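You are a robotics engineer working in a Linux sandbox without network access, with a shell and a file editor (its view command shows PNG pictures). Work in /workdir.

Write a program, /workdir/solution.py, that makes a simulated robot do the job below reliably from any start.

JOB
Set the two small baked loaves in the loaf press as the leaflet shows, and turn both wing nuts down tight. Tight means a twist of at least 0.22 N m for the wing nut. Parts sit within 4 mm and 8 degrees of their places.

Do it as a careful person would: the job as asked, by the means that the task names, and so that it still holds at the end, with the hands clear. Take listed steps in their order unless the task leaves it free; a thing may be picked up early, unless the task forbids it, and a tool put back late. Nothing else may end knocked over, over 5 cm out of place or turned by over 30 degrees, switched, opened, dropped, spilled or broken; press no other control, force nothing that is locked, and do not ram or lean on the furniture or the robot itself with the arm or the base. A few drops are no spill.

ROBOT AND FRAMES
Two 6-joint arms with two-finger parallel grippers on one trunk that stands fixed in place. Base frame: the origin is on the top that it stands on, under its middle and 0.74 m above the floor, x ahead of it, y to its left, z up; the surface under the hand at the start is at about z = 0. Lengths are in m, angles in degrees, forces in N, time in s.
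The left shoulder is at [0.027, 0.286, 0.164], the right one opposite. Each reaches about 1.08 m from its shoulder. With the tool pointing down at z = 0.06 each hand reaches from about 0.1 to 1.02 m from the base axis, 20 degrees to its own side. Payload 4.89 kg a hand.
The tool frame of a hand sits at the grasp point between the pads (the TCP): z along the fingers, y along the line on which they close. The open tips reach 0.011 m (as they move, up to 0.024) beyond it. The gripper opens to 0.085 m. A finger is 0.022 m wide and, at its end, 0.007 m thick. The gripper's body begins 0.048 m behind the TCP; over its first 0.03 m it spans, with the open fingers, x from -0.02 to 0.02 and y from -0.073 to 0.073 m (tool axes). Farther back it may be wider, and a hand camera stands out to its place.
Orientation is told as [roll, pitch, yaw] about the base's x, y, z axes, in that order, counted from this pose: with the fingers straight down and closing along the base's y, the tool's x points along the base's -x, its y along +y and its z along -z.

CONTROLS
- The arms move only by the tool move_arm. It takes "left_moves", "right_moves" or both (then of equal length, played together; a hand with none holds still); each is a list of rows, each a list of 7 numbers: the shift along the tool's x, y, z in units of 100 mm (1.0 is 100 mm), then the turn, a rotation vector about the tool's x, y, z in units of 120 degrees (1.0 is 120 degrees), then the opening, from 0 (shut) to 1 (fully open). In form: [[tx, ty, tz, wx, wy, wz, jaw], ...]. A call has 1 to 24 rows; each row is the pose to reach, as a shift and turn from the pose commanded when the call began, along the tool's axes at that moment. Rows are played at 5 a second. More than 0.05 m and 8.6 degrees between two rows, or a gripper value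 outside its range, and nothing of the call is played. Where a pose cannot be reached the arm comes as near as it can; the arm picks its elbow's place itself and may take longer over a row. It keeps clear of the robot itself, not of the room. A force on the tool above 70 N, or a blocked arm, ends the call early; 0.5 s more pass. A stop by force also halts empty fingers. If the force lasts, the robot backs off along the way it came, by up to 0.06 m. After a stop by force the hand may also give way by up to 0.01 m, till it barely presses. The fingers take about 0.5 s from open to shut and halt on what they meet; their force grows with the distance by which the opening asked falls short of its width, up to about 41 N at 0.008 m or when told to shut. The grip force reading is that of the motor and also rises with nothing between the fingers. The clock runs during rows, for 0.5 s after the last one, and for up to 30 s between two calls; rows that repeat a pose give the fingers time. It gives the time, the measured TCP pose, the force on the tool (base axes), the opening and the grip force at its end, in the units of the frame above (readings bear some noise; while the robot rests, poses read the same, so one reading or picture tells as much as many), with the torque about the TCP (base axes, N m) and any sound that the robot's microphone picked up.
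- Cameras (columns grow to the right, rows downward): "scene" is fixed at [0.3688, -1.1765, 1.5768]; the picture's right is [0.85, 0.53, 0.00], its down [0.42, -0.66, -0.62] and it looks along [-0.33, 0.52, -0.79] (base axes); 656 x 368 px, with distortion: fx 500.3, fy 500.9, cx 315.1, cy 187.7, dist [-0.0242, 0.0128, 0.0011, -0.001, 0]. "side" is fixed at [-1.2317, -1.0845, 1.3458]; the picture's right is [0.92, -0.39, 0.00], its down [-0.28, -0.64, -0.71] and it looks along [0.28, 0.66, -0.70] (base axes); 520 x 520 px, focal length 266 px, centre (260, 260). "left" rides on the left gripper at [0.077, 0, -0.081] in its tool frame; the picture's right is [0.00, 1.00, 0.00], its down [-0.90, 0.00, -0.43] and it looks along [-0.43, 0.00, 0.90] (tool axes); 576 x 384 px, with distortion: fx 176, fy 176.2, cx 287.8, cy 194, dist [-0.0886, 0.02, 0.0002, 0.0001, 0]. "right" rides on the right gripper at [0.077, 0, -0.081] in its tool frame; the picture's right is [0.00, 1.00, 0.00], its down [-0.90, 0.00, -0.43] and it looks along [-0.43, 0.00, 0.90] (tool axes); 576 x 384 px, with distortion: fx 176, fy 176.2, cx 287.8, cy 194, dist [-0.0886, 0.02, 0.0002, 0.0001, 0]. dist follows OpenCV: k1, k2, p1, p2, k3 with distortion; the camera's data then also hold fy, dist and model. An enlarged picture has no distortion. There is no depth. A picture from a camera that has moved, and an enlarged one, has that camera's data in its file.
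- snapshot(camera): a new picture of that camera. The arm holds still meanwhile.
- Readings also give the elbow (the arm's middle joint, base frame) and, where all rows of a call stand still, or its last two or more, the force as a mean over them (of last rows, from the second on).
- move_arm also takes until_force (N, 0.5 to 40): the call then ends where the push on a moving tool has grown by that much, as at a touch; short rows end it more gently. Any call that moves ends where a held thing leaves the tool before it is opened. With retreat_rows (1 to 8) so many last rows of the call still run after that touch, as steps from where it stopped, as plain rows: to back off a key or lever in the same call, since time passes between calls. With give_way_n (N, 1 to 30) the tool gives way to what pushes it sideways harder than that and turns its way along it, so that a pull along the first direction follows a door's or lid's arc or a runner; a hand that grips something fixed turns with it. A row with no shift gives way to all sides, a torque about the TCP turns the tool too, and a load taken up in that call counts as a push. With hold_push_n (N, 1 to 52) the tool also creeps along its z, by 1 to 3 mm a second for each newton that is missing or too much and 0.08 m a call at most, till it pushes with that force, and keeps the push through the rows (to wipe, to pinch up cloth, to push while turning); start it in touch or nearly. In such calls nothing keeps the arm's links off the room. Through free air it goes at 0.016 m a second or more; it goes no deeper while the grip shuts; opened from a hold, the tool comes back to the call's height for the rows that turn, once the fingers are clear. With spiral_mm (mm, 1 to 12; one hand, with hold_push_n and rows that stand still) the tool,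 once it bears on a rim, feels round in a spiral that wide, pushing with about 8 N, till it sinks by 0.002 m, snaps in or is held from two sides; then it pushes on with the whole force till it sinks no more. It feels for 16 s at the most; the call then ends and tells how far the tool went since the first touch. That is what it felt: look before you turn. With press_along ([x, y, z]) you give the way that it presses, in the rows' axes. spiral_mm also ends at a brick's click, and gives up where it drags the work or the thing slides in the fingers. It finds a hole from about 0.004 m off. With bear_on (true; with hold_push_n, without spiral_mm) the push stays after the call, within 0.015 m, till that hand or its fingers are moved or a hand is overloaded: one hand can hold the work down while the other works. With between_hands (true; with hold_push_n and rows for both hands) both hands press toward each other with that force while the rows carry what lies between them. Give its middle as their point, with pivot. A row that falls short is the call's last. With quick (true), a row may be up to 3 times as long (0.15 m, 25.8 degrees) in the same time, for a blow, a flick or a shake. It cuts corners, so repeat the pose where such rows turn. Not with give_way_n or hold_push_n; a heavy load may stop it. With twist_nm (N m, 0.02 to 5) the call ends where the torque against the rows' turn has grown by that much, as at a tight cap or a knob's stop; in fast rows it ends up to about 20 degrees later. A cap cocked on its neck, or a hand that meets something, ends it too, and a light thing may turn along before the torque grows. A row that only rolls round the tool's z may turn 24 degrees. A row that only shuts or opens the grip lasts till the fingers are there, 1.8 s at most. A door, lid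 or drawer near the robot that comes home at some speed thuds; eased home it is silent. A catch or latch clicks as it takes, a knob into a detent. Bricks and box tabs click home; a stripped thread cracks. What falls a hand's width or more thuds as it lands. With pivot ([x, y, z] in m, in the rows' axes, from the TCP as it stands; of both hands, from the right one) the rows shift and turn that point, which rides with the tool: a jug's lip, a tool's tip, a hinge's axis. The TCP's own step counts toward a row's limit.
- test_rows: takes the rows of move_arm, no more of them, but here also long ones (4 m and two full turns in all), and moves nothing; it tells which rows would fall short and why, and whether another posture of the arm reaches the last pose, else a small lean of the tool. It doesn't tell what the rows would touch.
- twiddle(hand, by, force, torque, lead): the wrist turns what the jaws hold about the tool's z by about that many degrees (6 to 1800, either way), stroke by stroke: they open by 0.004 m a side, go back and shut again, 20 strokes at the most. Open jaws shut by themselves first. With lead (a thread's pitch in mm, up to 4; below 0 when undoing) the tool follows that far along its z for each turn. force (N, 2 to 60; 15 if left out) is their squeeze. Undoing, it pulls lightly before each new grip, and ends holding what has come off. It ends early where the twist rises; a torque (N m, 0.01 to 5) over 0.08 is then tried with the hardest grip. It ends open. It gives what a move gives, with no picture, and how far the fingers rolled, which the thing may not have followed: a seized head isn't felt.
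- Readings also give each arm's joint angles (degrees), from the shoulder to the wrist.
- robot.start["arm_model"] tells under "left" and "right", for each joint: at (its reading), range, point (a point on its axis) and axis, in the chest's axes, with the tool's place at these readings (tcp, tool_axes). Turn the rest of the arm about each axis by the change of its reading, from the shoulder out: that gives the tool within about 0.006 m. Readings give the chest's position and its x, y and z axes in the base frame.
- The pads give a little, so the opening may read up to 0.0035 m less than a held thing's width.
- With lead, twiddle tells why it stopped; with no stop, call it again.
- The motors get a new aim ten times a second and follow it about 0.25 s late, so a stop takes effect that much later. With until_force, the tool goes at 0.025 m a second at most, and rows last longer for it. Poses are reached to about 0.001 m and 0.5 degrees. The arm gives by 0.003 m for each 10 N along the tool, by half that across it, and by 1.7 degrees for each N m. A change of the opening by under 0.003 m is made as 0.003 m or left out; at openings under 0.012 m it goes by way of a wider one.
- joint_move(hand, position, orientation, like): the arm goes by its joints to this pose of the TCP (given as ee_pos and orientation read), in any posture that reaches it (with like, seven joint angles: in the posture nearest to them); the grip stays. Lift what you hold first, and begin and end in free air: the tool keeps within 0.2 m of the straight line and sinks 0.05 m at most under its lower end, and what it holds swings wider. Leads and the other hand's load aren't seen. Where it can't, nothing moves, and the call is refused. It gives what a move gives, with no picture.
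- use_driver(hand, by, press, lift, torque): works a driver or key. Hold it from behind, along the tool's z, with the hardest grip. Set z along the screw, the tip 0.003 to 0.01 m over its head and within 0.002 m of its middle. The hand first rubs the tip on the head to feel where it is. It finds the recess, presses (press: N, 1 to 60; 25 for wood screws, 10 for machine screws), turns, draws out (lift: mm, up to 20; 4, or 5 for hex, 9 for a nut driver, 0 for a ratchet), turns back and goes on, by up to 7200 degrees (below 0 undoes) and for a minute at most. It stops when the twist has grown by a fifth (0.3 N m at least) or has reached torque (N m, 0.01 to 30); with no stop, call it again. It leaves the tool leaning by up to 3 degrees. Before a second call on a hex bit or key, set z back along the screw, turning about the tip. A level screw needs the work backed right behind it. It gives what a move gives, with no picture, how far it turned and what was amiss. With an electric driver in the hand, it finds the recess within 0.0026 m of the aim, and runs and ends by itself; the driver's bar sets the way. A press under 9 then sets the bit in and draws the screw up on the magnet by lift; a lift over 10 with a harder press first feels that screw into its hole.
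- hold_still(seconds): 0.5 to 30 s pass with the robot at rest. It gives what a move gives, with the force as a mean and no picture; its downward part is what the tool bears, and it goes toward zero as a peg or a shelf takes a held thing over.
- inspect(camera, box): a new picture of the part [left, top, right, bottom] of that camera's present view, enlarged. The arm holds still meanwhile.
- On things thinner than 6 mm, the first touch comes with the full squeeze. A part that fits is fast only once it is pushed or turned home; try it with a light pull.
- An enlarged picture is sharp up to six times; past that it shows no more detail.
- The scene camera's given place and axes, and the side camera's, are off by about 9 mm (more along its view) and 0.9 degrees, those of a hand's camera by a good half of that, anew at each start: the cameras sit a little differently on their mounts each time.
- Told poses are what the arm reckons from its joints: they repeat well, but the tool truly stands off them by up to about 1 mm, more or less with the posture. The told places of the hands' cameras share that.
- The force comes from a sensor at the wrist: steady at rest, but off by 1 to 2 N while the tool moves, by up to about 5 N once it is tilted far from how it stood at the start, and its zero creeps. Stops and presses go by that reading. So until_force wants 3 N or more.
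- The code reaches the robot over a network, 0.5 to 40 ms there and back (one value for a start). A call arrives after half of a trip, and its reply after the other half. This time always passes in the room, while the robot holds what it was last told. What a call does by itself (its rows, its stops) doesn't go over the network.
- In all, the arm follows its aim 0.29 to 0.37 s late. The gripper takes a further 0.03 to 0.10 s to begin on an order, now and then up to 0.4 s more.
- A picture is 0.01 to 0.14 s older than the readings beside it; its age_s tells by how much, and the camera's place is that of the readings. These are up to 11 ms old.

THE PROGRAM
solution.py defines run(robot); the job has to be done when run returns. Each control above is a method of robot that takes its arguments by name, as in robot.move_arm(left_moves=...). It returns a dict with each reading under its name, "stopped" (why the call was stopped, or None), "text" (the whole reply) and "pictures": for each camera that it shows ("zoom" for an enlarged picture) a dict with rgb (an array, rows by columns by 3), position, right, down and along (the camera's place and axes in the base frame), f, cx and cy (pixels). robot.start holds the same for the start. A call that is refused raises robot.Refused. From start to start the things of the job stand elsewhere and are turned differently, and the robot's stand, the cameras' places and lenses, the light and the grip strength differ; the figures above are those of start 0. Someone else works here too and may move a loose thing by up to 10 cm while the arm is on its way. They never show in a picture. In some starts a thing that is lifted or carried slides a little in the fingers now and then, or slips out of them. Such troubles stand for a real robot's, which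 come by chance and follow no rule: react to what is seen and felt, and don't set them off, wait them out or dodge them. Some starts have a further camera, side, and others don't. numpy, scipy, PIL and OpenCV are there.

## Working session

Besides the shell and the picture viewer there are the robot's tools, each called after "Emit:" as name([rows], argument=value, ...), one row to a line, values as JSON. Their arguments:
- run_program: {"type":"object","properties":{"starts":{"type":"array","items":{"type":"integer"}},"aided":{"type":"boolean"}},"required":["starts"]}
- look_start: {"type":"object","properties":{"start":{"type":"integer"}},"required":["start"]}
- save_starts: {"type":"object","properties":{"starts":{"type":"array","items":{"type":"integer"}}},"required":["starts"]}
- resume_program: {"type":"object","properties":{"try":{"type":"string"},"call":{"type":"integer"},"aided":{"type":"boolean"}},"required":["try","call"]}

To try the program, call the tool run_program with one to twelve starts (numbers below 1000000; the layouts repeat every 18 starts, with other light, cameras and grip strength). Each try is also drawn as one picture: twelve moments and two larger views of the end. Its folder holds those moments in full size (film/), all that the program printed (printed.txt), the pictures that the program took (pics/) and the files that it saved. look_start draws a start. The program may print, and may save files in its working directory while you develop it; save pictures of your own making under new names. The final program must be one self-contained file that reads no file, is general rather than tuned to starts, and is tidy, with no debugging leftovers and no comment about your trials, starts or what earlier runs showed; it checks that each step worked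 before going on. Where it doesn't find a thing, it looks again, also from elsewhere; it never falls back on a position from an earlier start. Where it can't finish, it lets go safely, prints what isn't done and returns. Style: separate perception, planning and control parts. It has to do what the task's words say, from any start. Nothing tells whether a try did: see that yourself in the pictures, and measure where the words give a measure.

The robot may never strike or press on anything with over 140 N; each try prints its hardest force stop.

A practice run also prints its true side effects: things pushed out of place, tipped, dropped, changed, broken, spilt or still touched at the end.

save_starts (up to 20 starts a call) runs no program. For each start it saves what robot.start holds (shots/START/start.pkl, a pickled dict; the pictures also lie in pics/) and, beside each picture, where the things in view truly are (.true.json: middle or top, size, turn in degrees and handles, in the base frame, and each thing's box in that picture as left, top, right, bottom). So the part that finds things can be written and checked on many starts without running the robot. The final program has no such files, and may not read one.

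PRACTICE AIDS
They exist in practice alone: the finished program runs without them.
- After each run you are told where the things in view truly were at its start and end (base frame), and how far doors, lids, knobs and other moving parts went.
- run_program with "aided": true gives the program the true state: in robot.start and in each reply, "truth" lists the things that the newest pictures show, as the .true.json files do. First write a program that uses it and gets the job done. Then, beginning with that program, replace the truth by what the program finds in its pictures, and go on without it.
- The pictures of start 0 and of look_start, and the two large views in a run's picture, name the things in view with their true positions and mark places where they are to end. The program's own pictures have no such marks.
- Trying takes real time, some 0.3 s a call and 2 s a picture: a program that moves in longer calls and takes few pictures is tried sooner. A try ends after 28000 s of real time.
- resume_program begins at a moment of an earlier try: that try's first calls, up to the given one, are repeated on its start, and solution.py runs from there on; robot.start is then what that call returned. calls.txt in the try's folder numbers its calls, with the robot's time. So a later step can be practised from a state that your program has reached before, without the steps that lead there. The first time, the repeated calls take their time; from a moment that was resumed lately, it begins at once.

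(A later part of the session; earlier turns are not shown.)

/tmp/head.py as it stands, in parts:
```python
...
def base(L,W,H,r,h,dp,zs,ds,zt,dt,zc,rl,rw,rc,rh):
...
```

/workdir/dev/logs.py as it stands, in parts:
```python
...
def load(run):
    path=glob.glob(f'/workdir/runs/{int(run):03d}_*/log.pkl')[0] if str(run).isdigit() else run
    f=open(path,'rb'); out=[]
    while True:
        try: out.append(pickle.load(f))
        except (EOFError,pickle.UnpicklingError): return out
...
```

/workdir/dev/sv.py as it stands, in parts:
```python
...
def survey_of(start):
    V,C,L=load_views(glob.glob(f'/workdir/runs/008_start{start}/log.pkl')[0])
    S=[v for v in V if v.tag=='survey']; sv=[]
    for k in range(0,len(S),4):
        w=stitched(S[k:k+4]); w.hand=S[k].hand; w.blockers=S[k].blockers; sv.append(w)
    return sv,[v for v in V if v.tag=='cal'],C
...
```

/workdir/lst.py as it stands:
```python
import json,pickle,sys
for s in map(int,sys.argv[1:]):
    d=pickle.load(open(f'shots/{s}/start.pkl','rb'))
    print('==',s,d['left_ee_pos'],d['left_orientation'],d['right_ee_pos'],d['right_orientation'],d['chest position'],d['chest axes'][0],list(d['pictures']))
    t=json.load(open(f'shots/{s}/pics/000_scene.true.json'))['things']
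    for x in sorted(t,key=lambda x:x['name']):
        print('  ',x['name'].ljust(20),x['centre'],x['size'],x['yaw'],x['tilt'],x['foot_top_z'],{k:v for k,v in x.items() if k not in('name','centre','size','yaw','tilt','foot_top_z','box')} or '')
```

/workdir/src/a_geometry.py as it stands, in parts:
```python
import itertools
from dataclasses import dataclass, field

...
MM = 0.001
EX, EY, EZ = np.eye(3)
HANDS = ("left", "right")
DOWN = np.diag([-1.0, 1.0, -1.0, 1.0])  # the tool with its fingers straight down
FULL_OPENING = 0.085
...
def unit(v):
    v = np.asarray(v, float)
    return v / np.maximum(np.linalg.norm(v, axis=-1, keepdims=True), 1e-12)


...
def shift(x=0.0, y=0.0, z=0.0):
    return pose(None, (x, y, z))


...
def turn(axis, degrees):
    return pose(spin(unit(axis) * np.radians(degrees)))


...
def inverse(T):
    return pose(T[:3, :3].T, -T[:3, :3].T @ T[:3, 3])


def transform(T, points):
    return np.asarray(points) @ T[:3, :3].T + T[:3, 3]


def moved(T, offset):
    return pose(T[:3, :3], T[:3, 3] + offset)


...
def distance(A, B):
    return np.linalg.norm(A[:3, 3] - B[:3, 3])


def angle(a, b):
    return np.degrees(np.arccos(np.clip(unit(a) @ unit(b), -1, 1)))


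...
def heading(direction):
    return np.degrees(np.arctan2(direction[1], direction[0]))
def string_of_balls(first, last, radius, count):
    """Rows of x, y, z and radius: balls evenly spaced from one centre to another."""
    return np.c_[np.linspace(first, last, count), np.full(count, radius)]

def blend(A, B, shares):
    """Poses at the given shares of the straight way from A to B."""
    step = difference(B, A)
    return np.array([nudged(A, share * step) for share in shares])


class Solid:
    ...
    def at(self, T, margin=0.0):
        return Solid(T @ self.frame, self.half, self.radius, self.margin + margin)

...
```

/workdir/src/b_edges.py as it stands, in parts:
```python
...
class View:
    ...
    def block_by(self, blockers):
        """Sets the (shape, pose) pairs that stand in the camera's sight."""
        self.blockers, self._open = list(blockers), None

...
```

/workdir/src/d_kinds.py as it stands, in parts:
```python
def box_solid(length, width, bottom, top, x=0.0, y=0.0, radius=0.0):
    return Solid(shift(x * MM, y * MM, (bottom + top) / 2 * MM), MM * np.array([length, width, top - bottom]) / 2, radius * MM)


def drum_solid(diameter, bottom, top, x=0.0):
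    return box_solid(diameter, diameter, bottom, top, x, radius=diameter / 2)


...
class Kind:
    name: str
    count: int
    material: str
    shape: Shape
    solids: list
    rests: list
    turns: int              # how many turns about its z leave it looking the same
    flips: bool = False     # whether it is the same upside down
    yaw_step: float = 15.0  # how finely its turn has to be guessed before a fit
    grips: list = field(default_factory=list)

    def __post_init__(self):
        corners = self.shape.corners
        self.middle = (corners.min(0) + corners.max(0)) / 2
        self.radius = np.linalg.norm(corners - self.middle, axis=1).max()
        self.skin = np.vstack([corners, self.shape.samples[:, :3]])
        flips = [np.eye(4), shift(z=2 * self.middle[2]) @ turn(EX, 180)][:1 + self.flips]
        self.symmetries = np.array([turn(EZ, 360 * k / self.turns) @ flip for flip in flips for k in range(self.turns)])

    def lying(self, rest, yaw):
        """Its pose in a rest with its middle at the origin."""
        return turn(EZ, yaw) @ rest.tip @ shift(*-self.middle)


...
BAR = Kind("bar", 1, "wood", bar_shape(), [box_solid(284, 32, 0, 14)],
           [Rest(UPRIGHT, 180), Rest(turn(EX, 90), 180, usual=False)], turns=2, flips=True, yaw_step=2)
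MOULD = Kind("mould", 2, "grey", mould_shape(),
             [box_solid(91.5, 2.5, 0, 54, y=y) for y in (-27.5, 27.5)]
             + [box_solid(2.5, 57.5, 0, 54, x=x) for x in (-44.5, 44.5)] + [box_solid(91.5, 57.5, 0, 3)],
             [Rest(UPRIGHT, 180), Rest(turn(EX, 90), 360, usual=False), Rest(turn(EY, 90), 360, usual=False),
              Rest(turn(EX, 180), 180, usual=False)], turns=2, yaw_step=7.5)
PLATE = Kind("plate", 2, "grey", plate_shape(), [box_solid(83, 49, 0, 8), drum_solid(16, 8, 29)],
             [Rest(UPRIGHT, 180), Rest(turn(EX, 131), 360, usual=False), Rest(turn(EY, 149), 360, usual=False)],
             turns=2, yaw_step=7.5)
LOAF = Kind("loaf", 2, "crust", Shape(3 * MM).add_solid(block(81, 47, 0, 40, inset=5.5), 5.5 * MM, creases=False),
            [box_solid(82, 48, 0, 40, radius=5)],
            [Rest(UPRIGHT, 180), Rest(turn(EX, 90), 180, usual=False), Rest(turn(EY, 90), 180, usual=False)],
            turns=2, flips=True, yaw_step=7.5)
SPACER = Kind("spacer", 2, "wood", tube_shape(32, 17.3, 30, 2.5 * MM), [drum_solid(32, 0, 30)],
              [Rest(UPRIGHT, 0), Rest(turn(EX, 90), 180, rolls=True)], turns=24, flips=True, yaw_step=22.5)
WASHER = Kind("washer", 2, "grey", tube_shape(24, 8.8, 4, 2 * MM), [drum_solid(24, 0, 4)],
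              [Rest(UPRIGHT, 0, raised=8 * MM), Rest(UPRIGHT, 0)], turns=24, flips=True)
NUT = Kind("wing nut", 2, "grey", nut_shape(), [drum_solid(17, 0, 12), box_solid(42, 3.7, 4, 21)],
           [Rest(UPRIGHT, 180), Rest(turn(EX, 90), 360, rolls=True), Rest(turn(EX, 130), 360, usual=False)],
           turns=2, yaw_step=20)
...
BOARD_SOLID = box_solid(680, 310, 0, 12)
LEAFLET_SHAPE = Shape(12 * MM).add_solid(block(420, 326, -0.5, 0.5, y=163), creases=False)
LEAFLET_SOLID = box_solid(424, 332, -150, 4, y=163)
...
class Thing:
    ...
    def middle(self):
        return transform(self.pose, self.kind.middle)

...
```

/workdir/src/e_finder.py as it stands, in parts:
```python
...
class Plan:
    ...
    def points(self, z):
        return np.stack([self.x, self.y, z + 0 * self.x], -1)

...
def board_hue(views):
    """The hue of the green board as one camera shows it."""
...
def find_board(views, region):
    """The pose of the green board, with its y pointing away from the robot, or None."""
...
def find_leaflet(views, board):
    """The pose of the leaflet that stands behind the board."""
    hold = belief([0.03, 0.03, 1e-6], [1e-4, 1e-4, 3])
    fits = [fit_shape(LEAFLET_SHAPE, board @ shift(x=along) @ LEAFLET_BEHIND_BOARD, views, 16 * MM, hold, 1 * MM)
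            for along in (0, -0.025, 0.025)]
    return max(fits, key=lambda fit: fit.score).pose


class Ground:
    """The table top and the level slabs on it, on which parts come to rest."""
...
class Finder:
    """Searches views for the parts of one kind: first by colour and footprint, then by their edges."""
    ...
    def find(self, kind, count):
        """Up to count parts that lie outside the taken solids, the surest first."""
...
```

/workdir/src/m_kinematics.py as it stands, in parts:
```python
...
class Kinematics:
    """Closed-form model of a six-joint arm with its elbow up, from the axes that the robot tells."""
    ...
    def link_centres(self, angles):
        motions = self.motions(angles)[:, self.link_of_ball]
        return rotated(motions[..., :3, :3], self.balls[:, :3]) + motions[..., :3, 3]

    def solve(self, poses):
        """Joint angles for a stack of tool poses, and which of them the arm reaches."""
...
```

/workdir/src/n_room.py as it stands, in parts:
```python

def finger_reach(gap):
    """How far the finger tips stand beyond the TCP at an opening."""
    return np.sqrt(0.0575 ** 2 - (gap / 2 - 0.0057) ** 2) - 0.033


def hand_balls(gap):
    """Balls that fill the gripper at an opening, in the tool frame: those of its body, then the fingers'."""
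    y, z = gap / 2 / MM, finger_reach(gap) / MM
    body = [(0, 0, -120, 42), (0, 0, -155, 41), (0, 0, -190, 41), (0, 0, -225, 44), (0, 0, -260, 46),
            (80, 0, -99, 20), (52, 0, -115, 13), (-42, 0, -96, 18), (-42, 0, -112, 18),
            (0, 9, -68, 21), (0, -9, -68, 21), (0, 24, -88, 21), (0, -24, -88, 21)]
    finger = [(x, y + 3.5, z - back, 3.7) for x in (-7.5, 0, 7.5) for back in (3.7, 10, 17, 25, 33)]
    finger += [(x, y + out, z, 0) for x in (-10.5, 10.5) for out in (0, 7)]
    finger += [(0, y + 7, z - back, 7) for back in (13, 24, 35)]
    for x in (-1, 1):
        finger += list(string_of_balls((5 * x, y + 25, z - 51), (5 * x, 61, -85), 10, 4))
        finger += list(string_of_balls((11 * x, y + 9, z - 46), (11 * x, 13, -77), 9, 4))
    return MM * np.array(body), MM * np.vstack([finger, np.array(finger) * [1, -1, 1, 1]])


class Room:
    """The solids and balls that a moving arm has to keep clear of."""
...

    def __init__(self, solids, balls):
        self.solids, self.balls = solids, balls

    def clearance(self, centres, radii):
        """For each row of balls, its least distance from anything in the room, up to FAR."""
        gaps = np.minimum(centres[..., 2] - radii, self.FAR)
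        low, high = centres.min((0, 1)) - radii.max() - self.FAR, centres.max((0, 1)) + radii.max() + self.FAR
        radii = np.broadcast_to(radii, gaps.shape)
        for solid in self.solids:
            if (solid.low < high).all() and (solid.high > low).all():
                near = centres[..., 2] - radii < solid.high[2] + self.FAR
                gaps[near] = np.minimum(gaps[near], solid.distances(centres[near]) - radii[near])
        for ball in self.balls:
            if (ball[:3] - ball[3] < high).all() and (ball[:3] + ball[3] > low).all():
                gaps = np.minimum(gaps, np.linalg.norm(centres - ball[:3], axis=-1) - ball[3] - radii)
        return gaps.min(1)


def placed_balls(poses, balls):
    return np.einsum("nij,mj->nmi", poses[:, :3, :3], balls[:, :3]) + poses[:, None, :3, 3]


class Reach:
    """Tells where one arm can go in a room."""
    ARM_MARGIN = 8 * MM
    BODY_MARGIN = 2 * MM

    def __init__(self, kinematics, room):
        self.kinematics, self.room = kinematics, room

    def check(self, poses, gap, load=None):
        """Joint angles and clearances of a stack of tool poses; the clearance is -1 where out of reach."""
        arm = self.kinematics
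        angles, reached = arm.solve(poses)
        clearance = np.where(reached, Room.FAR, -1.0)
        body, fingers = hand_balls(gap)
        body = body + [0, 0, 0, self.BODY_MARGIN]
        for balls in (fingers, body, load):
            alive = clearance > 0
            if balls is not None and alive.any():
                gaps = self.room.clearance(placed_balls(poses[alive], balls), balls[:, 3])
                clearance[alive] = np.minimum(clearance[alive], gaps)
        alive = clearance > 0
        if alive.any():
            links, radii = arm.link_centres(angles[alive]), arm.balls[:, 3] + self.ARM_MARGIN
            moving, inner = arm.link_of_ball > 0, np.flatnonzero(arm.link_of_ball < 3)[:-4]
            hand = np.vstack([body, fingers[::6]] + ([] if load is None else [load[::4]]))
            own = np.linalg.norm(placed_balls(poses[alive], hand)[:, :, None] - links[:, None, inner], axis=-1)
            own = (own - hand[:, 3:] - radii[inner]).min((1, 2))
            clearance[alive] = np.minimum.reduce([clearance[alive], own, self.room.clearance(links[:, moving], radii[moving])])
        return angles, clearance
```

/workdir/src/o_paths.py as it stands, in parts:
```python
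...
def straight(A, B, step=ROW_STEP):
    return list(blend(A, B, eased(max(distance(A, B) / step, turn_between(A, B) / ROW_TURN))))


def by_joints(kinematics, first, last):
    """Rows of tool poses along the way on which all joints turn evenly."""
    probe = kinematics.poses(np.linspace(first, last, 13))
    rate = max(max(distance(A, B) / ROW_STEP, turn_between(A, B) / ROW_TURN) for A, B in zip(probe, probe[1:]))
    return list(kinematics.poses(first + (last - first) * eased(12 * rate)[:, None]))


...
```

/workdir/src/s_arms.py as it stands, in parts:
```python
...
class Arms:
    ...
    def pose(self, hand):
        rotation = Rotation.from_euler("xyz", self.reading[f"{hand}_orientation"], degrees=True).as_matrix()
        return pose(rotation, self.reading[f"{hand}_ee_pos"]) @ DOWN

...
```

```bash
cd /workdir && cat > /tmp/t6.py <<'EOF'
exec(open('/workdir/dev/sv.py').read())
import pickle,sys
mounts=pickle.load(open('/workdir/dev/mounts.pkl','rb'))
REG=(0.05,0.64,-0.48,0.53); out={}
for s in map(int,sys.argv[2:]):
    sv,cal,C=survey_of(s)
    for h in HANDS:
        V=[v for v in sv if v.hand==h]; g=board_hue(V)
        for v in V: v.green=g; v.camera=v.tool@mounts[s,h]
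    board=find_board(sv,REG); leaf=find_leaflet(sv,board)
    for v in sv: v.block_by(v.blockers+[(LEAFLET_SHAPE,leaf)])
    taken=[LEAFLET_SOLID.at(leaf)]+[drum_solid(170,0,200).at(shift(.06,y)) for y in(-.42,.42)]+[drum_solid(100,0,200)]
    F=Finder(sv,Ground([BOARD_SOLID.at(board)]),REG,taken); things=[t for k in KINDS for t in F.find(k,k.count)]
    out[s]=dict(board=board,leaf=leaf,things=[(t.kind.name,t.pose) for t in things])
    print(s,[(t.middle[:2].round(3),round(angle(t.pose[:3,2],EZ)),round(90-angle(t.pose[:3,0],EZ)),round(heading(t.pose[:3,2]))) for t in things if t.kind is NUT])
pickle.dump(out,open(sys.argv[1],'wb'))
EOF
(python3 /tmp/t6.py /tmp/sa.pkl 18 19 20 21 22 23 > /tmp/a.txt &  python3 /tmp/t6.py /tmp/sb.pkl 24 25 26 30 31 33 > /tmp/b.txt; wait); cat /tmp/a.txt /tmp/b.txt
python3 - <<'EOF'
import pickle
d=pickle.load(open('/tmp/sa.pkl','rb')); d.update(pickle.load(open('/tmp/sb.pkl','rb'))); pickle.dump(d,open('/workdir/dev/scenes.pkl','wb'))
s=pickle.load(open('/workdir/shots/0/start.pkl','rb')); print(s['arm_model']['left']['range'],s['arm_model']['right']['range'],s['arm_model']['left']['point'][0])
EOF
for i in $(seq 0 17); do python3 lst.py $i | grep -E "press base|green board" | awk '{printf "%s ", $0}' | sed -E 's/ +/ /g; s/\[0.68, 0.31, 0.025\]//; s/\[0.29, 0.1, 0.137\]//'; echo; done
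```

```text
18 [(array([0.44 , 0.043]), 90, -18, -178), (array([0.47 , 0.065]), 0, 0, 158)]
19 [(array([ 0.378, -0.174]), 92, -2, -55), (array([ 0.334, -0.165]), 90, 0, -1)]
20 [(array([ 0.345, -0.087]), 90, 0, 7), (array([0.418, 0.081]), 90, -1, -126)]
21 [(array([ 0.494, -0.038]), 89, -1, 47), (array([0.449, 0.063]), 90, -1, 13)]
22 [(array([0.321, 0.161]), 90, 19, -48), (array([ 0.36 , -0.042]), 91, 17, 1)]
23 [(array([ 0.329, -0.084]), 90, 1, -155), (array([0.411, 0.112]), 0, 0, -1)]
24 [(array([0.337, 0.244]), 91, -18, 74), (array([0.459, 0.045]), 91, 19, -62)]
25 [(array([ 0.369, -0.062]), 0, 0, 63), (array([0.37 , 0.015]), 0, 0, -39)]
26 [(array([ 0.473, -0.094]), 90, -1, -8), (array([ 0.47 , -0.036]), 0, 0, 108)]
30 [(array([0.489, 0.084]), 89, 0, -82), (array([0.492, 0.026]), 90, 0, -41)]
31 [(array([0.35 , 0.217]), 88, 18, -92), (array([0.471, 0.064]), 89, -16, 2)]
33 [(array([0.347, 0.128]), 90, 0, -3), (array([0.327, 0.02 ]), 90, 1, 93)]
[[-170.0, 170.0], [-95.0, 112.0], [0.0, 0.0], [2.0, 164.0], [-66.0, 273.0], [-170.0, 170.0], [-175.0, 175.0]] [[-170.0, 170.0], [-95.0, 112.0], [0.0, 0.0], [2.0, 164.0], [-66.0, 273.0], [-170.0, 170.0], [-175.0, 175.0]] [0.06, 0.42, 0.0]
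 green board [0.365, 0.045, 0.013]  -90.0 0 [0.0, 0.025] press base [0.202, 0.012, 0.078]  -99.0 10 [-0.002, 0.158] 
 green board [0.365, 0.045, 0.013]  -90.0 0 [0.0, 0.025] press base [0.218, 0.041, 0.078]  -178.0 1 [0.008, 0.149] 
 green board [0.315, 0.095, 0.013]  -90.0 0 [0.0, 0.025] press base [0.245, 0.095, 0.08]  -90.0 0 [0.012, 0.149] 
 green board [0.365, 0.045, 0.013]  -90.0 0 [0.0, 0.025] press base [0.192, 0.018, 0.077]  -80.0 10 [-0.001, 0.156] 
 green board [0.365, -0.005, 0.013]  -90.0 0 [0.0, 0.025] press base [0.252, -0.033, 0.08]  -101.0 0 [0.012, 0.149] 
 press base [0.237, 0.091, 0.08]  -90.0 0 [0.012, 0.149] 
 green board [0.365, 0.045, 0.013]  -90.0 0 [0.0, 0.025] press base [0.295, 0.045, 0.08]  -90.0 0 [0.012, 0.149] 
 green board [0.265, -0.005, 0.013]  -90.0 0 [0.0, 0.025] press base [0.195, -0.005, 0.08]  -90.0 0 [0.012, 0.149] 
 green board [0.365, -0.055, 0.013]  -90.0 0 [0.0, 0.025] press base [0.187, -0.057, 0.077]  -113.0 5 [-0.001, 0.156] 
 green board [0.365, 0.045, 0.013]  -90.0 0 [0.0, 0.025] press base [0.295, 0.045, 0.08]  -90.0 0 [0.012, 0.149] 
 green board [0.365, 0.045, 0.013]  -90.0 0 [0.0, 0.025] press base [0.295, 0.045, 0.08]  -90.0 0 [0.012, 0.149] 
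 press base [0.245, 0.095, 0.08]  -90.0 0 [0.012, 0.149] 
 green board [0.365, 0.045, 0.013]  -90.0 0 [0.0, 0.025] press base [0.192, -0.024, 0.078]  75.0 8 [-0.002, 0.158] 
 green board [0.365, 0.045, 0.013]  -90.0 0 [0.0, 0.025] press base [0.182, 0.025, 0.077]  -62.0 5 [-0.001, 0.155] 
 green board [0.315, -0.005, 0.013]  -90.0 0 [0.0, 0.025] press base [0.191, -0.112, 0.08]  -96.0 0 [0.012, 0.149] 
 green board [0.365, 0.045, 0.013]  -90.0 0 [0.0, 0.025] press base [0.181, 0.026, 0.076]  -70.0 5 [-0.001, 0.153] 
 press base [0.225, 0.046, 0.08]  -114.0 0 [0.012, 0.149] 
 green board [0.359, 0.034, 0.013]  -89.0 0 [0.0, 0.025] press base [0.269, -0.06, 0.08]  -96.0 0 [0.012, 0.149] 
```

```bash
cd /workdir && cat > src/f_scene.py <<'EOF'


class Scene:
    """What is known of the work place: the robot's stand, the board, the leaflet and the parts."""
    REGION = (0.05, 0.64, -0.5, 0.54)
    SURROUNDINGS = [drum_solid(100, 0, 1200),                    # the robot's mast
                    box_solid(2000, 800, 0, 200, y=1050),        # the counter to the left, with its things
                    box_solid(400, 3000, 0, 1200, x=1050)]       # the wall ahead

    def __init__(self, feet):
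        self.fixtures = self.SURROUNDINGS + [drum_solid(165, 0, 100).at(shift(*foot[:2])) for foot in feet]
        self.board = self.leaflet = None
        self.things = []

    def of_kind(self, kind):
        return [thing for thing in self.things if thing.kind is kind]

    def solids(self, without=(), board=True):
        solids = self.fixtures + [solid for thing in self.things if thing not in without for solid in thing.solids()]
        if self.board is not None:
            solids += [LEAFLET_SOLID.at(self.leaflet)] + [BOARD_SOLID.at(self.board)] * board
        return solids

    def blockers(self, without=()):
        things = [(thing.kind.shape, thing.pose) for thing in self.things if thing not in without]
        return things + [(LEAFLET_SHAPE, self.leaflet)]

    def ground(self):
        return Ground([BOARD_SOLID.at(self.board)])
EOF
cat > src/l_grips.py <<'EOF'


# ======================================================================================
# Planning: how each part is held, and where it belongs
# ======================================================================================

def finger_reach(gap):
    """How far the finger tips stand beyond the TCP at an opening."""
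    return np.sqrt(0.0575 ** 2 - (gap / 2 - 0.0057) ** 2) - 0.033


@dataclass
class Grip:
    tool: np.ndarray  # the pose of the tool in the part's frame
    width: float
    cost: float = 0.0

    @property
    def lowest(self):
        """The height of the shut finger tips' lowest corner in the part's frame."""
        reach = finger_reach(self.width)
        return transform(self.tool, [(x, y * self.width, reach) for x in (-11 * MM, 11 * MM) for y in (-0.5, 0.5)])[:, 2].min()


def grips(width, height, inset, leans, across=(90,), along=0, cost=0.0):
    """Grips whose finger tips reach an inset past a point of the part, with the camera on either side.

    The jaws close at the angles `across` to the part's length, and the tool leans about that line.
    """
    tips = shift(z=inset * MM - finger_reach(width * MM))
    return [Grip(shift(along * MM, 0, height * MM) @ turn(EZ, way - 90) @ turn(EY, lean) @ DOWN @ turn(EZ, side) @ tips,
                 width * MM, cost + 0.3 * (side > 0 and lean > 0))
            for way in across for lean in leans for side in (0, 180)]


GRIPS = {
    "base": grips(66, 20, 1.7, [0]),
    "mould": grips(57.5, 43, 10, [0, 15, 30]) + grips(57.5, 43, 10, [0, 15, 30], along=20, cost=0.6),
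    "loaf": grips(47, 33, 8, [0]) + grips(47, 33, 8, [15, 30], cost=0.5),
    "plate": grips(16, 22, 8, [0, 20, 35], across=(90,)) + grips(16, 22, 8, [0, 20, 35], across=(0, 30, 60, 120, 150), cost=0.3),
    "spacer": grips(32, 20, 8, [0, 15, 30, 45, 60, 75, 90]),
    "bar": grips(32, 8, 5, [0], along=-20)[:1] + grips(32, 8, 5, [0, 15, 30], cost=1.0),
    "washer": grips(24, 2, 4.5, [0]) + grips(24, 2, 1.7, [0], cost=1.0) + grips(24, 2, 3.5, [15], cost=1.0),
    "wing nut": (grips(42, 16.8, 10.8, [0], across=(0,)) + grips(42, 16.8, 8, [20, 35], across=(0,))
                 + grips(42, 16.8, 8.1, [90], across=(0,)) + grips(42, 13.8, 5.4, [75], across=(0,))
                 + grips(42, 11, 3, [60], across=(0,), cost=0.5) + grips(42, 10, 0.5, [45], across=(0,), cost=1.5)),
}


@dataclass(eq=False)
class Seat:
    """The place of a part on the part that carries it. Heights count up from that place."""
    kind: Kind
    host: Thing
    offset: np.ndarray
    entry: float                    # the height at which the part first meets its guide
    release: float = 0.0            # the height at which it is let go
    finger_floor: float = -np.inf   # the height below which the finger tips find no room
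    firm: bool = True               # whether it may be pressed into place
    turns: int = 0                  # in how many turns about z it fits, if not as many as its symmetries
    thing: Thing = None             # the part that has been put there

    @property
    def pose(self):
        return self.host.pose @ self.offset

    @property
    def variants(self):
        return np.array([turn(EZ, 360 * k / self.turns) for k in range(self.turns)]) if self.turns else self.kind.symmetries

    def release_height(self, grip):
        return max(self.release, self.finger_floor - grip.lowest)


def mould_seat(base, side):
    return Seat(MOULD, base, shift(side * SEAT_X * MM, 0, SEAT_Z * MM), entry=4 * MM)


def loaf_seat(mould):
    return Seat(LOAF, mould, shift(z=3 * MM), entry=51 * MM, finger_floor=53 * MM, firm=False)


def plate_seat(mould):
    return Seat(PLATE, mould, shift(z=43 * MM), entry=11 * MM, release=2 * MM, firm=False)


def spacer_seat(plate):
    return Seat(SPACER, plate, shift(z=8 * MM), entry=21 * MM, release=2.5 * MM, firm=False)


def bar_seat(base):
    return Seat(BAR, base, shift(z=SHOULDER_Z * MM), entry=(STUD_TOP_Z - SHOULDER_Z) * MM)


def washer_seat(base, side):
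    return Seat(WASHER, base, shift(side * STUD_X * MM, 0, 114 * MM), entry=(STUD_TOP_Z - 114) * MM, finger_floor=1.5 * MM)


def nut_seat(base, side):
    """Where a wing nut rests on the first thread of a stud, before it is turned."""
    return Seat(NUT, base, shift(side * STUD_X * MM, 0, 125 * MM), entry=(STUD_TOP_Z - 125) * MM, release=1.5 * MM, turns=24)
EOF
python3 - <<'EOF'
p='/workdir/src/n_room.py'; s=open(p).read()
a=s.index('def finger_reach'); b=s.index('def hand_balls')
s=s[:a]+s[b:]
s=s.replace('''    def __init__(self, solids, balls):
        self.solids, self.balls = solids, balls
''','''    def __init__(self, solids, balls, floor=0.0):
        self.solids, self.balls, self.floor = solids, balls, floor
''').replace("centres[..., 2] - radii, self.FAR)","centres[..., 2] - radii - self.floor, self.FAR)")
s=s.replace("def hand_balls(gap):","@functools.lru_cache(256)\ndef hand_balls(gap):")
open(p,'w').write(s)
p='/workdir/src/a_geometry.py'; s=open(p).read()
s=s.replace("import itertools\n","import functools\nimport itertools\n").replace("direction[0]))\ndef","direction[0]))\n\n\ndef")
open(p,'w').write(s)
p='/workdir/src/d_kinds.py'; s=open(p).read()
s=s.replace("    grips: list = field(default_factory=list)\n","")
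open(p,'w').write(s)
p='/workdir/src/m_kinematics.py'; s=open(p).read(); print(s[:400])
EOF
```

```text
# ======================================================================================
# Planning: the arms' kinematics and the room that they take
# ======================================================================================

def spins(axis, radians):
    """Rotation matrices about one axis, for an array of angles."""
    K = np.cross(axis, np.eye(3)).T
    a = np.asarray(radians)[
```

```bash
cd /workdir && python3 - <<'EOF'
p='/workdir/src/n_room.py'; s=open(p).read()
a=s.index('class Reach')
s=s[:a]+'''class Reach:
    """Tells where one arm can go in a room."""
    ARM_MARGIN = 8 * MM
    BODY_MARGIN = 2 * MM
    BLOCKED = -2 * MM

    def __init__(self, kinematics, room):
        self.kinematics, self.room = kinematics, room

    def check(self, poses, gap, load=None):
        """Joint angles and clearances of a stack of tool poses; the clearance is -1 where out of reach."""
        arm = self.kinematics
        angles, reached = arm.solve(poses)
        clearance = np.where(reached, Room.FAR, -1.0)
        body, fingers = hand_balls(round(gap, 3))
        body = body + [0, 0, 0, self.BODY_MARGIN]
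        for balls in (fingers, body, load):
            alive = clearance > self.BLOCKED
            if balls is not None and alive.any():
                gaps = self.room.clearance(placed_balls(poses[alive], balls), balls[:, 3])
                clearance[alive] = np.minimum(clearance[alive], gaps)
        alive = clearance > self.BLOCKED
        if alive.any():
            links, radii = arm.link_centres(angles[alive]), arm.balls[:, 3] + self.ARM_MARGIN
            moving, inner = arm.link_of_ball > 0, np.flatnonzero(arm.link_of_ball < 3)[:-4]
            hand = np.vstack([body, fingers[::6]] + ([] if load is None else [load[::4]]))
            own = np.linalg.norm(placed_balls(poses[alive], hand)[:, :, None] - links[:, None, inner], axis=-1)
            own = (own - hand[:, 3:] - radii[inner]).min((1, 2))
            clearance[alive] = np.minimum.reduce([clearance[alive], own, self.room.clearance(links[:, moving], radii[moving])])
        return angles, clearance


def arm_balls(kinematics, angles):
    """Balls that fill an arm and its open hand, in the base frame."""
    hand = np.vstack(hand_balls(FULL_OPENING))
    hand = hand[hand[:, 3] > 5 * MM]
    centres = np.vstack([kinematics.link_centres(angles)[0], placed_balls(kinematics.poses(angles), hand)[0]])
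    return np.c_[centres, np.r_[kinematics.balls[:, 3], hand[:, 3]] + 15 * MM]


def load_balls(kind, in_hand):
    """Points all over a held part, in the tool frame."""
    _, kept = np.unique(np.round(kind.skin / (8 * MM)), axis=0, return_index=True)
    return np.c_[transform(in_hand, kind.skin[kept]), np.full(len(kept), 2 * MM)]
'''
open(p,'w').write(s)

p='/workdir/src/l_grips.py'; s=open(p).read()
s=s.replace('''    turns: int = 0                  # in how many turns about z it fits, if not as many as its symmetries
''','''    any_turn: bool = False          # whether the part's turn about its own z is of no matter
''')
s=s.replace('''        return np.array([turn(EZ, 360 * k / self.turns) for k in range(self.turns)]) if self.turns else self.kind.symmetries
''','''        """All the poses, in the seat's frame, in which the part is rightly placed."""
        if self.any_turn and self.kind.turns < 24:
            return np.array([turn(EZ, yaw) for yaw in range(0, 360, 15)])
        return self.kind.symmetries
''')
s=s.replace("release=2.5 * MM, firm=False)","release=2.5 * MM, firm=False, any_turn=True)").replace("finger_floor=1.5 * MM)","finger_floor=1.5 * MM, any_turn=True)").replace("turns=24)","any_turn=True)")
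open(p,'w').write(s)
EOF
cat > src/p_planner.py <<'EOF'


PARKED = {"left": shift(0.38, 0.5, 0.33) @ turn(EZ, -90) @ DOWN, "right": shift(0.38, -0.5, 0.33) @ turn(EZ, 90) @ DOWN}
LOOSE_HEIGHT = 0.075  # no loose part but the base stands higher than this


def other(hand):
    return HANDS[hand == "left"]


class Router:
    """Plans collision-free ways for one arm at a time."""
    WANTED, LEAST = 14 * MM, 3 * MM
    LIFTS = (0.0, 0.02, 0.05, 0.08, 0.12, 0.18, 0.26)

    def __init__(self, kinematics, scene):
        self.kinematics, self.scene = kinematics, scene

    def angles(self, hand, T):
        return self.kinematics[hand].solve(T[None])[0][0]

    def reach(self, hand, without=(), floor=0.0, other_pose=None):
        """The reach of a hand while the other one is at a pose, or parked."""
        idle = other(hand)
        balls = arm_balls(self.kinematics[idle], self.angles(idle, PARKED[idle] if other_pose is None else other_pose))
        return Reach(self.kinematics[hand], Room(self.scene.solids(without), balls, floor))

    def route(self, hand, poses, target, gap, floor, held=None, in_hand=None):
        """Rows that take a hand up, across above the floor height, and down to the target; or None."""
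        arm, start = self.kinematics[hand], poses[hand]
        load = None if held is None else load_balls(held.kind, in_hand)
        low, high = (self.reach(hand, [held], level, poses[other(hand)]) for level in (0.0, floor))
        balls = np.vstack(hand_balls(round(gap, 3)) + (() if load is None else (load,)))
        lowest = (placed_balls(np.array([start, target]), balls)[..., 2] - balls[:, 3]).min(1)
        upright_need = min(self.LEAST, low.check(start[None], gap, load)[1][0] - 2 * MM)
        best = (self.LEAST, None)
        for detour, lift in itertools.product((False, True), self.LIFTS):
            first, last = (moved(T, EZ * max(0.0, floor + self.WANTED + 2 * MM + lift - z)) for T, z in zip((start, target), lowest))
            upright = np.vstack([blend(start, first, np.linspace(0, 1, 12)), blend(last, target, np.linspace(0, 1, 12))])
            if low.check(upright, gap, load)[1].min() < max(upright_need, -0.05):
                continue
            stations = [self.angles(hand, T) for T in (first, last)]
            if detour:
                open_air = self.angles(hand, shift(0.4, PARKED[hand][1, 3] / 2, 0.25 + lift) @ DOWN)
                stations.insert(1, np.r_[open_air[:5], (stations[0][5] + stations[1][5]) / 2])
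            legs = [by_joints(arm, *ends) for ends in zip(stations, stations[1:])]
            across = np.vstack([np.linspace(a, b, 4 * len(leg)) for a, b, leg in zip(stations, stations[1:], legs)])
            clearance = high.check(arm.poses(across), gap, load)[1]
            if clearance.min() > best[0]:
                legs = [straight(start, first)] * (distance(start, first) > MM) + legs
                legs += [straight(last, target)] * (distance(last, target) > MM)
                best = (clearance.min(), [T for leg in legs for T in leg + leg[-1:]])
            if best[0] > min(self.WANTED, max(2 * self.LEAST, min(clearance[0], clearance[-1]) - MM)):
                break
        return best[1]


@dataclass
class Stance:
    """Where a hand takes or leaves a part, and the way up from there."""
    cost: float
    tool: np.ndarray
    part: np.ndarray
    up: np.ndarray
    spare: float  # how much wider than the part the jaws open


@dataclass
class Transfer:
    thing: Thing
    seat: Seat
    hand: str
    grip: Grip
    pick: Stance
    place: Stance

    @property
    def cost(self):
        return self.grip.cost + self.pick.cost + self.place.cost


def levelled(kind, T):
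    """A part's pose, but with a lying wing nut rolled so that its wings are level."""
    if kind is NUT and abs(T[2, 2]) < 0.5:
        return unspun(T, pose(np.c_[np.cross(EZ, T[:3, 2]) * np.sign(T[2, 1]), EY, EZ]))
    return T


def unspun(T, like):
    """The pose turned about its own z until its x is nearest to that of another pose."""
    return T @ turn(EZ, heading(T[:3, :3].T @ like[:3, 0]))


class Planner:
    """Chooses the hand, the grip and the poses with which a part gets to its seat."""
    PICK_RISE = 0.07
    SPARES = ((14 * MM, 0.0), (7 * MM, 1.5))  # how much wider the jaws may open, at what cost
    RELEASE_SPARE = 9 * MM

    def __init__(self, router):
        self.router, self.scene = router, router.scene

    def _best_stance(self, reach, grip, parts, spare, rise, up=None):
        """The handiest of a stack of part poses for a grip, or None."""
        tools = parts @ grip.tool
        usable = (tools[:, 2, 2] < 0.2) & (np.abs(tools[:, 2, 1]) < 0.6)
        if not usable.any():
            return None
        parts, tools = parts[usable], tools[usable]
        ups = unit(EZ - tools[:, 2:3, 1] * tools[:, :3, 1]) if up is None else np.tile(up, (len(tools), 1))
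        costs = (np.degrees(np.arccos(np.clip(-tools[:, 2, 2], -1, 1))) / 40) ** 2
        tightest = np.full(len(tools), Room.FAR)
        opening = grip.width + spare
        for height, gap in ((0, grip.width), (0, opening), (10 * MM, opening), (0.5 * rise, opening), (rise, opening)):
            alive = np.flatnonzero(np.isfinite(costs))
            if len(alive) == 0:
                return None
            poses = tools[alive]
            poses[:, :3, 3] += height * ups[alive]
            angles, clearance = reach.check(poses, gap)
            costs[alive] += 0.15 * ((angles[:, 4] - 90) / 60) ** 4 + 0.1 * (angles[:, 5] / 165) ** 8
            costs[alive[clearance < (1.5 * MM if height else -MM)]] = np.inf
            if height:
                tightest[alive] = np.minimum(tightest[alive], clearance)
        costs += 3 * np.clip(1 - tightest / (10 * MM), 0, 1) ** 2
        k = costs.argmin()
        return Stance(costs[k], tools[k], parts[k], ups[k], spare) if np.isfinite(costs[k]) else None

    def taking(self, reach, kind, T, grip):
        """The best stance for taking a part that rests at a pose."""
        for spare, cost in self.SPARES:
            stance = self._best_stance(reach, grip, levelled(kind, T) @ kind.symmetries, spare, self.PICK_RISE)
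            if stance:
                stance.cost += cost
                return stance
        return None

    def leaving(self, reach, seat, grip):
        """The best stance for leaving a part at a seat."""
        release = seat.release_height(grip)
        parts = seat.pose @ shift(z=release) @ seat.variants
        return self._best_stance(reach, grip, parts, self.RELEASE_SPARE, seat.entry - release + 0.03, seat.pose[:3, 2])

    def transfers(self, thing, seats):
        """All the ways of bringing a part straight to one of the seats, the best first."""
        found = []
        for hand in HANDS:
            reach = self.router.reach(hand, [thing])
            for grip in GRIPS[thing.kind.name]:
                pick = self.taking(reach, thing.kind, thing.pose, grip)
                for seat in seats if pick else ():
                    place = self.leaving(reach, seat, grip)
                    if place:
                        found.append(Transfer(thing, seat, hand, grip, pick, place))
        return sorted(found, key=lambda transfer: transfer.cost)
EOF
cat > /tmp/t7.py <<'EOF'
exec(open('/workdir/dev/sv.py').read())
import pickle,sys
SC=pickle.load(open('/workdir/dev/scenes.pkl','rb')); KN={k.name:k for k in KINDS}
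def world(s):
    st=pickle.load(open(f'/workdir/shots/{s%18}/start.pkl','rb')); chest=pose(np.array(st['chest axes']).T,st['chest position'])
    K={h:Kinematics(st['arm_model'][h],chest) for h in HANDS}; sc=Scene([K[h].points[0] for h in HANDS])
    sc.board,sc.leaflet=SC[s]['board'],SC[s]['leaf']; sc.things=[Thing(KN[n],T) for n,T in SC[s]['things']]
    return K,sc
if __name__=='__main__':
  for s in map(int,sys.argv[1:]):
    K,sc=world(s); R=Router(K,sc); P=Planner(R); base=sc.of_kind(BASE)[0]; line=f'{s}:'; t0=time.time()
    if angle(base.pose[:3,2],EZ)>0.7: base.pose=sc.board@shift(0,-0.08 if s!=19 else -0.07,0.012)
    steps=[lambda:[mould_seat(base,k) for k in(-1,1)],lambda:[loaf_seat(m) for m in sc.of_kind(MOULD)],lambda:[plate_seat(m) for m in sc.of_kind(MOULD)],lambda:[spacer_seat(m) for m in sc.of_kind(PLATE)],lambda:[bar_seat(base)],lambda:[washer_seat(base,k) for k in(-1,1)],lambda:[nut_seat(base,k) for k in(-1,1)]]
    poses=dict(PARKED)
    for step in steps:
        seats=step(); kind=seats[0].kind; line+='\n   '+kind.name
        while seats:
            opts=sorted((t for th in sc.of_kind(kind) if not th.placed for t in P.transfers(th,seats)[:1]),key=lambda t:t.cost)
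            if not opts:
                th=[t for t in sc.of_kind(kind) if not t.placed][0]; line+=f' NONE{th.middle[:2].round(2)} picks{[sum(P.taking(R.reach(h,[th]),kind,th.pose,g) is not None for g in GRIPS[kind.name]) for h in HANDS]}'; se=seats.pop(); th.pose=se.pose; th.placed=True; continue
            t=opts[0]; h=t.hand; poses[other(h)]=PARKED[other(h)]
            hov=moved(t.pick.tool,t.pick.up*.07); r1=R.route(h,poses,hov,t.grip.width+t.pick.spare,LOOSE_HEIGHT); poses[h]=moved(t.pick.tool,EZ*.04)
            hov=moved(t.place.tool,t.place.up*(t.seat.entry-t.seat.release_height(t.grip)+.025)); r2=R.route(h,poses,hov,t.grip.width,LOOSE_HEIGHT,t.thing,inverse(t.grip.tool)); poses[h]=hov
            line+=f' | {h[0]} c{t.pick.cost:.1f}+{t.place.cost:.1f} tilt {angle(t.pick.tool[:3,2],-EZ):.0f}/{angle(t.place.tool[:3,2],-EZ):.0f} sp{t.pick.spare*1e3:.0f} rows {r1 and len(r1)}/{r2 and len(r2)}'
            t.thing.pose=t.place.part@shift(z=-t.seat.release_height(t.grip)*np.sign(t.place.part[2,2])); t.thing.placed=True; seats.remove(t.seat)
    print(line,' time',round(time.time()-t0))
EOF
python3 /tmp/t7.py 18 23
```

```text
Traceback (most recent call last):
  File "/tmp/t7.py", line 22, in <module>
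    hov=moved(t.pick.tool,t.pick.up*.07); r1=R.route(h,poses,hov,t.grip.width+t.pick.spare,LOOSE_HEIGHT); poses[h]=moved(t.pick.tool,EZ*.04)
                                             ~~~~~~~^^^^^^^^^^^^^^^^^^^^^^^^^^^^^^^^^^^^^^^^^^^^^^^^^^^^
  File "/workdir/src/p_planner.py", line 50, in route
    legs = [straight(start, first)] * (distance(start, first) > MM) + legs
           ~~~~~~~~~~~~~~~~~~~~~~~~~^~~~~~~~~~~~~~~~~~~~~~~~~~~~~~~
TypeError: can't multiply sequence by non-int of type 'numpy.bool'
```

```bash
cd /workdir && sed -i 's/    return np.linalg.norm(A\[:3, 3\] - B\[:3, 3\])/    return float(np.linalg.norm(A[:3, 3] - B[:3, 3]))/' src/a_geometry.py && (python3 /tmp/t7.py 18 19 20 21 22 23 > /tmp/a.txt 2>&1 &  python3 /tmp/t7.py 24 25 26 30 31 33 > /tmp/b.txt 2>&1; wait); cat /tmp/a.txt /tmp/b.txt
```

```text
18:
   mould | l c0.0+0.0 tilt 1/0 sp14 rows 11/18 | l c0.1+0.0 tilt 14/0 sp14 rows 26/37
   loaf | l c0.0+0.0 tilt 0/0 sp14 rows 11/18 | r c0.0+0.0 tilt 0/0 sp14 rows 11/23
   plate | r c0.0+0.0 tilt 0/0 sp14 rows 11/15 | l c0.1+0.0 tilt 14/0 sp14 rows 38/37
   spacer | l c0.0+0.0 tilt 0/0 sp14 rows 18/13 | l c0.1+0.1 tilt 15/15 sp14 rows 16/22
   bar | r c0.3+0.0 tilt 0/0 sp14 rows 25/10
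   washer | r c0.0+0.0 tilt 0/0 sp14 rows 12/11 | l c0.0+0.0 tilt 0/0 sp14 rows 19/13
   wing nut | l c0.0+0.0 tilt 0/0 sp14 rows 9/13 | r c0.7+2.4 tilt 30/60 sp14 rows 26/29  time 17
19:
   mould | r c0.0+0.0 tilt 0/0 sp14 rows 41/24 | l c0.0+0.0 tilt 0/0 sp14 rows 24/32
   loaf | r c0.0+0.0 tilt 0/0 sp14 rows 18/21 | l c0.0+0.0 tilt 2/0 sp14 rows 30/16
   plate | r c0.0+0.0 tilt 0/0 sp14 rows 18/22 | l c0.0+0.0 tilt 0/0 sp14 rows 27/18
   spacer | l c0.0+0.0 tilt 1/0 sp14 rows 20/22 | l c0.4+0.1 tilt 15/15 sp14 rows 32/37
   bar | r c0.0+0.0 tilt 0/0 sp14 rows 25/10
   washer | r c0.0+0.0 tilt 0/0 sp14 rows 12/10 | r c0.0+0.0 tilt 0/0 sp14 rows 11/13
   wing nut | l c0.7+2.3 tilt 30/60 sp14 rows 31/29 | r c0.7+2.3 tilt 32/60 sp14 rows 16/23  time 17
20:
   mould | r c0.0+0.0 tilt 1/0 sp14 rows 41/22 | l c0.0+0.0 tilt 0/0 sp14 rows 25/33
   loaf | r c0.1+0.0 tilt 11/0 sp14 rows 19/23 | r c0.2+0.0 tilt 1/0 sp14 rows 8/10
   plate | l c0.0+0.0 tilt 0/0 sp14 rows 24/18 | r c0.0+0.0 tilt 0/0 sp14 rows 13/18
   spacer | l c0.0+0.0 tilt 0/0 sp14 rows 15/15 | l c0.1+0.1 tilt 15/15 sp14 rows 14/16
   bar | r c0.0+0.0 tilt 0/0 sp14 rows 27/10
   washer | r c0.0+0.0 tilt 0/0 sp14 rows 12/14 | l c0.0+0.0 tilt 0/0 sp14 rows 17/11
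   wing nut | r c0.6+2.3 tilt 30/60 sp14 rows 26/23 | l c0.7+2.3 tilt 30/60 sp14 rows 27/28  time 17
21:
   mould | r c0.0+0.0 tilt 0/0 sp14 rows 35/23 | l c0.0+0.0 tilt 0/0 sp14 rows 14/22
   loaf | l c0.0+0.0 tilt 0/0 sp14 rows 16/18 | r c0.2+0.0 tilt 17/0 sp14 rows 15/19
   plate | l c0.0+0.0 tilt 0/0 sp14 rows 27/18 | l c0.1+0.0 tilt 12/0 sp14 rows 15/22
   spacer | l c0.0+0.0 tilt 0/0 sp14 rows 17/15 | l c1.3+1.3 tilt 46/45 sp14 rows 25/30
   bar | r c0.0+0.0 tilt 0/0 sp14 rows 25/10
   washer | r c0.0+0.0 tilt 0/0 sp14 rows 12/11 | l c0.0+0.0 tilt 0/0 sp14 rows 19/13
   wing nut | r c0.5+2.3 tilt 29/60 sp14 rows 25/25 | l c0.6+2.3 tilt 30/60 sp14 rows 22/26  time 17
22:
   mould | l c0.0+0.0 tilt 0/0 sp14 rows 12/23 | r c0.0+0.0 tilt 0/0 sp14 rows 34/21
   loaf | r c0.0+0.0 tilt 1/0 sp14 rows 22/30 | r c0.0+0.0 tilt 5/0 sp14 rows 13/15
   plate | r c0.0+0.0 tilt 0/0 sp14 rows 9/13 | r c0.1+0.0 tilt 14/0 sp14 rows 26/30
   spacer | l c0.0+0.0 tilt 0/0 sp14 rows 20/24 | l c0.3+1.3 tilt 22/45 sp14 rows 18/18
   bar | l c0.0+0.0 tilt 0/0 sp14 rows 16/11
   washer | l c0.0+0.0 tilt 0/0 sp14 rows 15/11 | l c0.0+0.0 tilt 0/0 sp14 rows 11/15
   wing nut | l c0.8+2.2 tilt 31/60 sp14 rows 22/27 | r c3.5+1.3 tilt 45/45 sp14 rows None/27  time 17
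23:
   mould | l c0.0+0.0 tilt 1/0 sp14 rows 20/27 | l c0.1+0.0 tilt 15/0 sp14 rows 32/33
   loaf | l c0.0+0.0 tilt 0/0 sp14 rows 12/19 | r c0.0+0.0 tilt 0/0 sp14 rows 20/28
   plate | l c0.0+0.0 tilt 0/0 sp14 rows 24/18 | r c0.1+0.0 tilt 13/0 sp14 rows 21/22
   spacer | l c1.3+1.3 tilt 45/45 sp14 rows 18/None NONE[0.18 0.46] picks[0, 0]
   bar | r c0.0+0.0 tilt 0/0 sp14 rows 27/10
   washer | l c0.0+0.0 tilt 0/0 sp14 rows 16/11 | l c0.0+0.0 tilt 0/0 sp14 rows 11/13
   wing nut | l c0.0+0.0 tilt 0/0 sp14 rows 10/13 | l c0.2+3.5 tilt 15/75 sp14 rows 17/29  time 16
24:
   mould | l c0.0+0.0 tilt 0/0 sp14 rows 10/20 | l c0.0+0.0 tilt 1/0 sp14 rows 14/21
   loaf | l c0.0+0.0 tilt 0/0 sp14 rows 10/18 | r c0.0+0.0 tilt 0/0 sp14 rows 14/18
   plate | l c0.0+0.0 tilt 0/0 sp14 rows 27/18 | r c0.1+0.0 tilt 11/0 sp14 rows 22/23
   spacer | l c0.2+0.1 tilt 15/15 sp14 rows 17/11 | l c1.3+1.3 tilt 46/45 sp14 rows 19/25
   bar | r c0.0+0.0 tilt 1/0 sp14 rows 25/10
   washer | l c0.0+0.0 tilt 0/0 sp14 rows 17/11 | l c0.0+0.0 tilt 0/0 sp14 rows 11/13
   wing nut | r c0.6+2.2 tilt 31/60 sp14 rows 24/25 | l c0.7+2.2 tilt 31/60 sp14 rows 14/23  time 17
25:
   mould | r c0.0+0.0 tilt 0/0 sp14 rows 42/25 | l c0.0+0.0 tilt 0/0 sp14 rows 12/19
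   loaf | r c0.0+0.0 tilt 0/0 sp14 rows 19/27 | r c0.0+0.0 tilt 2/0 sp14 rows 16/22
   plate | l c0.0+0.0 tilt 0/0 sp14 rows 29/18 | r c0.0+0.0 tilt 8/0 sp14 rows 14/21
   spacer | l c0.2+0.1 tilt 13/15 sp14 rows 21/44 | l c0.6+0.6 tilt 30/30 sp14 rows 18/19
   bar | l c0.0+0.0 tilt 0/0 sp14 rows 13/10
   washer | r c0.0+0.0 tilt 0/0 sp14 rows 27/10 | r c0.0+0.0 tilt 0/0 sp14 rows 11/15
   wing nut | l c0.0+0.0 tilt 0/0 sp14 rows 23/14 | r c0.0+0.0 tilt 0/0 sp14 rows 18/14  time 16
26:
   mould | r c0.0+0.0 tilt 0/0 sp14 rows 33/22 | r c0.0+0.0 tilt 0/0 sp14 rows 16/18
   loaf | l c0.0+0.0 tilt 0/0 sp14 rows 36/19 | r c0.1+0.1 tilt 15/15 sp14 rows 10/24
   plate | l c0.0+0.0 tilt 0/0 sp14 rows 32/18 | r c0.0+0.0 tilt 0/0 sp14 rows 10/18
   spacer | l c0.0+0.0 tilt 0/0 sp14 rows 13/19 | l c1.3+1.3 tilt 46/45 sp14 rows 21/29
   bar | l c0.0+0.0 tilt 1/0 sp14 rows 17/10
   washer | l c0.0+0.0 tilt 0/0 sp14 rows 12/13 | l c0.0+0.0 tilt 0/0 sp14 rows 15/11
   wing nut | r c0.1+0.0 tilt 0/0 sp14 rows 23/12 | l c0.6+2.3 tilt 30/60 sp14 rows 29/25  time 17
30:
   mould | r c0.0+0.0 tilt 0/0 sp14 rows 33/44 | l c0.0+0.0 tilt 1/0 sp14 rows 10/19
   loaf | r c0.0+0.0 tilt 0/0 sp14 rows 14/18 | r c0.0+0.0 tilt 1/0 sp14 rows 22/31
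   plate | l c0.0+0.0 tilt 0/0 sp14 rows 27/18 | r c0.1+0.0 tilt 14/0 sp14 rows 14/18
   spacer | l c0.1+0.1 tilt 15/15 sp14 rows 12/23 NONE[0.25 0.19] picks[0, 0]
   bar | r c0.0+0.0 tilt 1/0 sp14 rows 25/10
   washer | l c0.0+0.0 tilt 0/0 sp14 rows 19/11 | l c0.0+0.0 tilt 0/0 sp14 rows 11/15
   wing nut | r c0.6+2.3 tilt 29/60 sp14 rows 26/27 | r c0.6+2.3 tilt 30/60 sp14 rows 16/25  time 17
31:
   mould | r c0.0+0.0 tilt 0/0 sp14 rows 36/20 | l c0.2+0.0 tilt 18/0 sp14 rows 13/24
   loaf | l c0.0+0.0 tilt 0/0 sp14 rows 17/19 | r c0.0+0.0 tilt 0/0 sp14 rows 18/26
   plate | l c0.0+0.0 tilt 0/0 sp14 rows 33/21 | l c0.0+0.0 tilt 0/0 sp14 rows 8/14
   spacer | l c0.0+0.0 tilt 0/0 sp14 rows 17/18 | l c1.3+1.3 tilt 46/45 sp14 rows 24/23
   bar | r c0.0+0.0 tilt 0/0 sp14 rows 25/10
   washer | r c0.0+0.0 tilt 0/0 sp14 rows 12/11 | l c0.0+0.0 tilt 0/0 sp14 rows 19/13
   wing nut | l c0.5+2.3 tilt 29/60 sp14 rows 12/25 | l c0.0+5.1 tilt 2/90 sp14 rows 25/33  time 17
33:
   mould | r c0.0+0.0 tilt 0/0 sp14 rows 35/21 | l c0.2+0.0 tilt 17/0 sp14 rows 13/25
   loaf | l c0.0+0.0 tilt 2/0 sp14 rows 19/21 | r c0.1+0.1 tilt 9/15 sp14 rows 14/20
   plate | r c0.0+0.0 tilt 0/0 sp14 rows 15/19 | l c0.0+0.0 tilt 0/0 sp14 rows 40/26
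   spacer | l c0.0+0.0 tilt 0/0 sp14 rows 20/21 | l c1.3+1.3 tilt 46/45 sp14 rows 24/28
   bar | r c0.0+0.0 tilt 0/0 sp14 rows 25/10
   washer | l c0.0+0.0 tilt 0/0 sp14 rows 17/11 | l c0.0+0.0 tilt 0/0 sp14 rows 11/13
   wing nut | r c1.8+1.3 tilt 45/45 sp14 rows 29/25 NONE[0.33 0.02] picks[0, 0]  time 17
```

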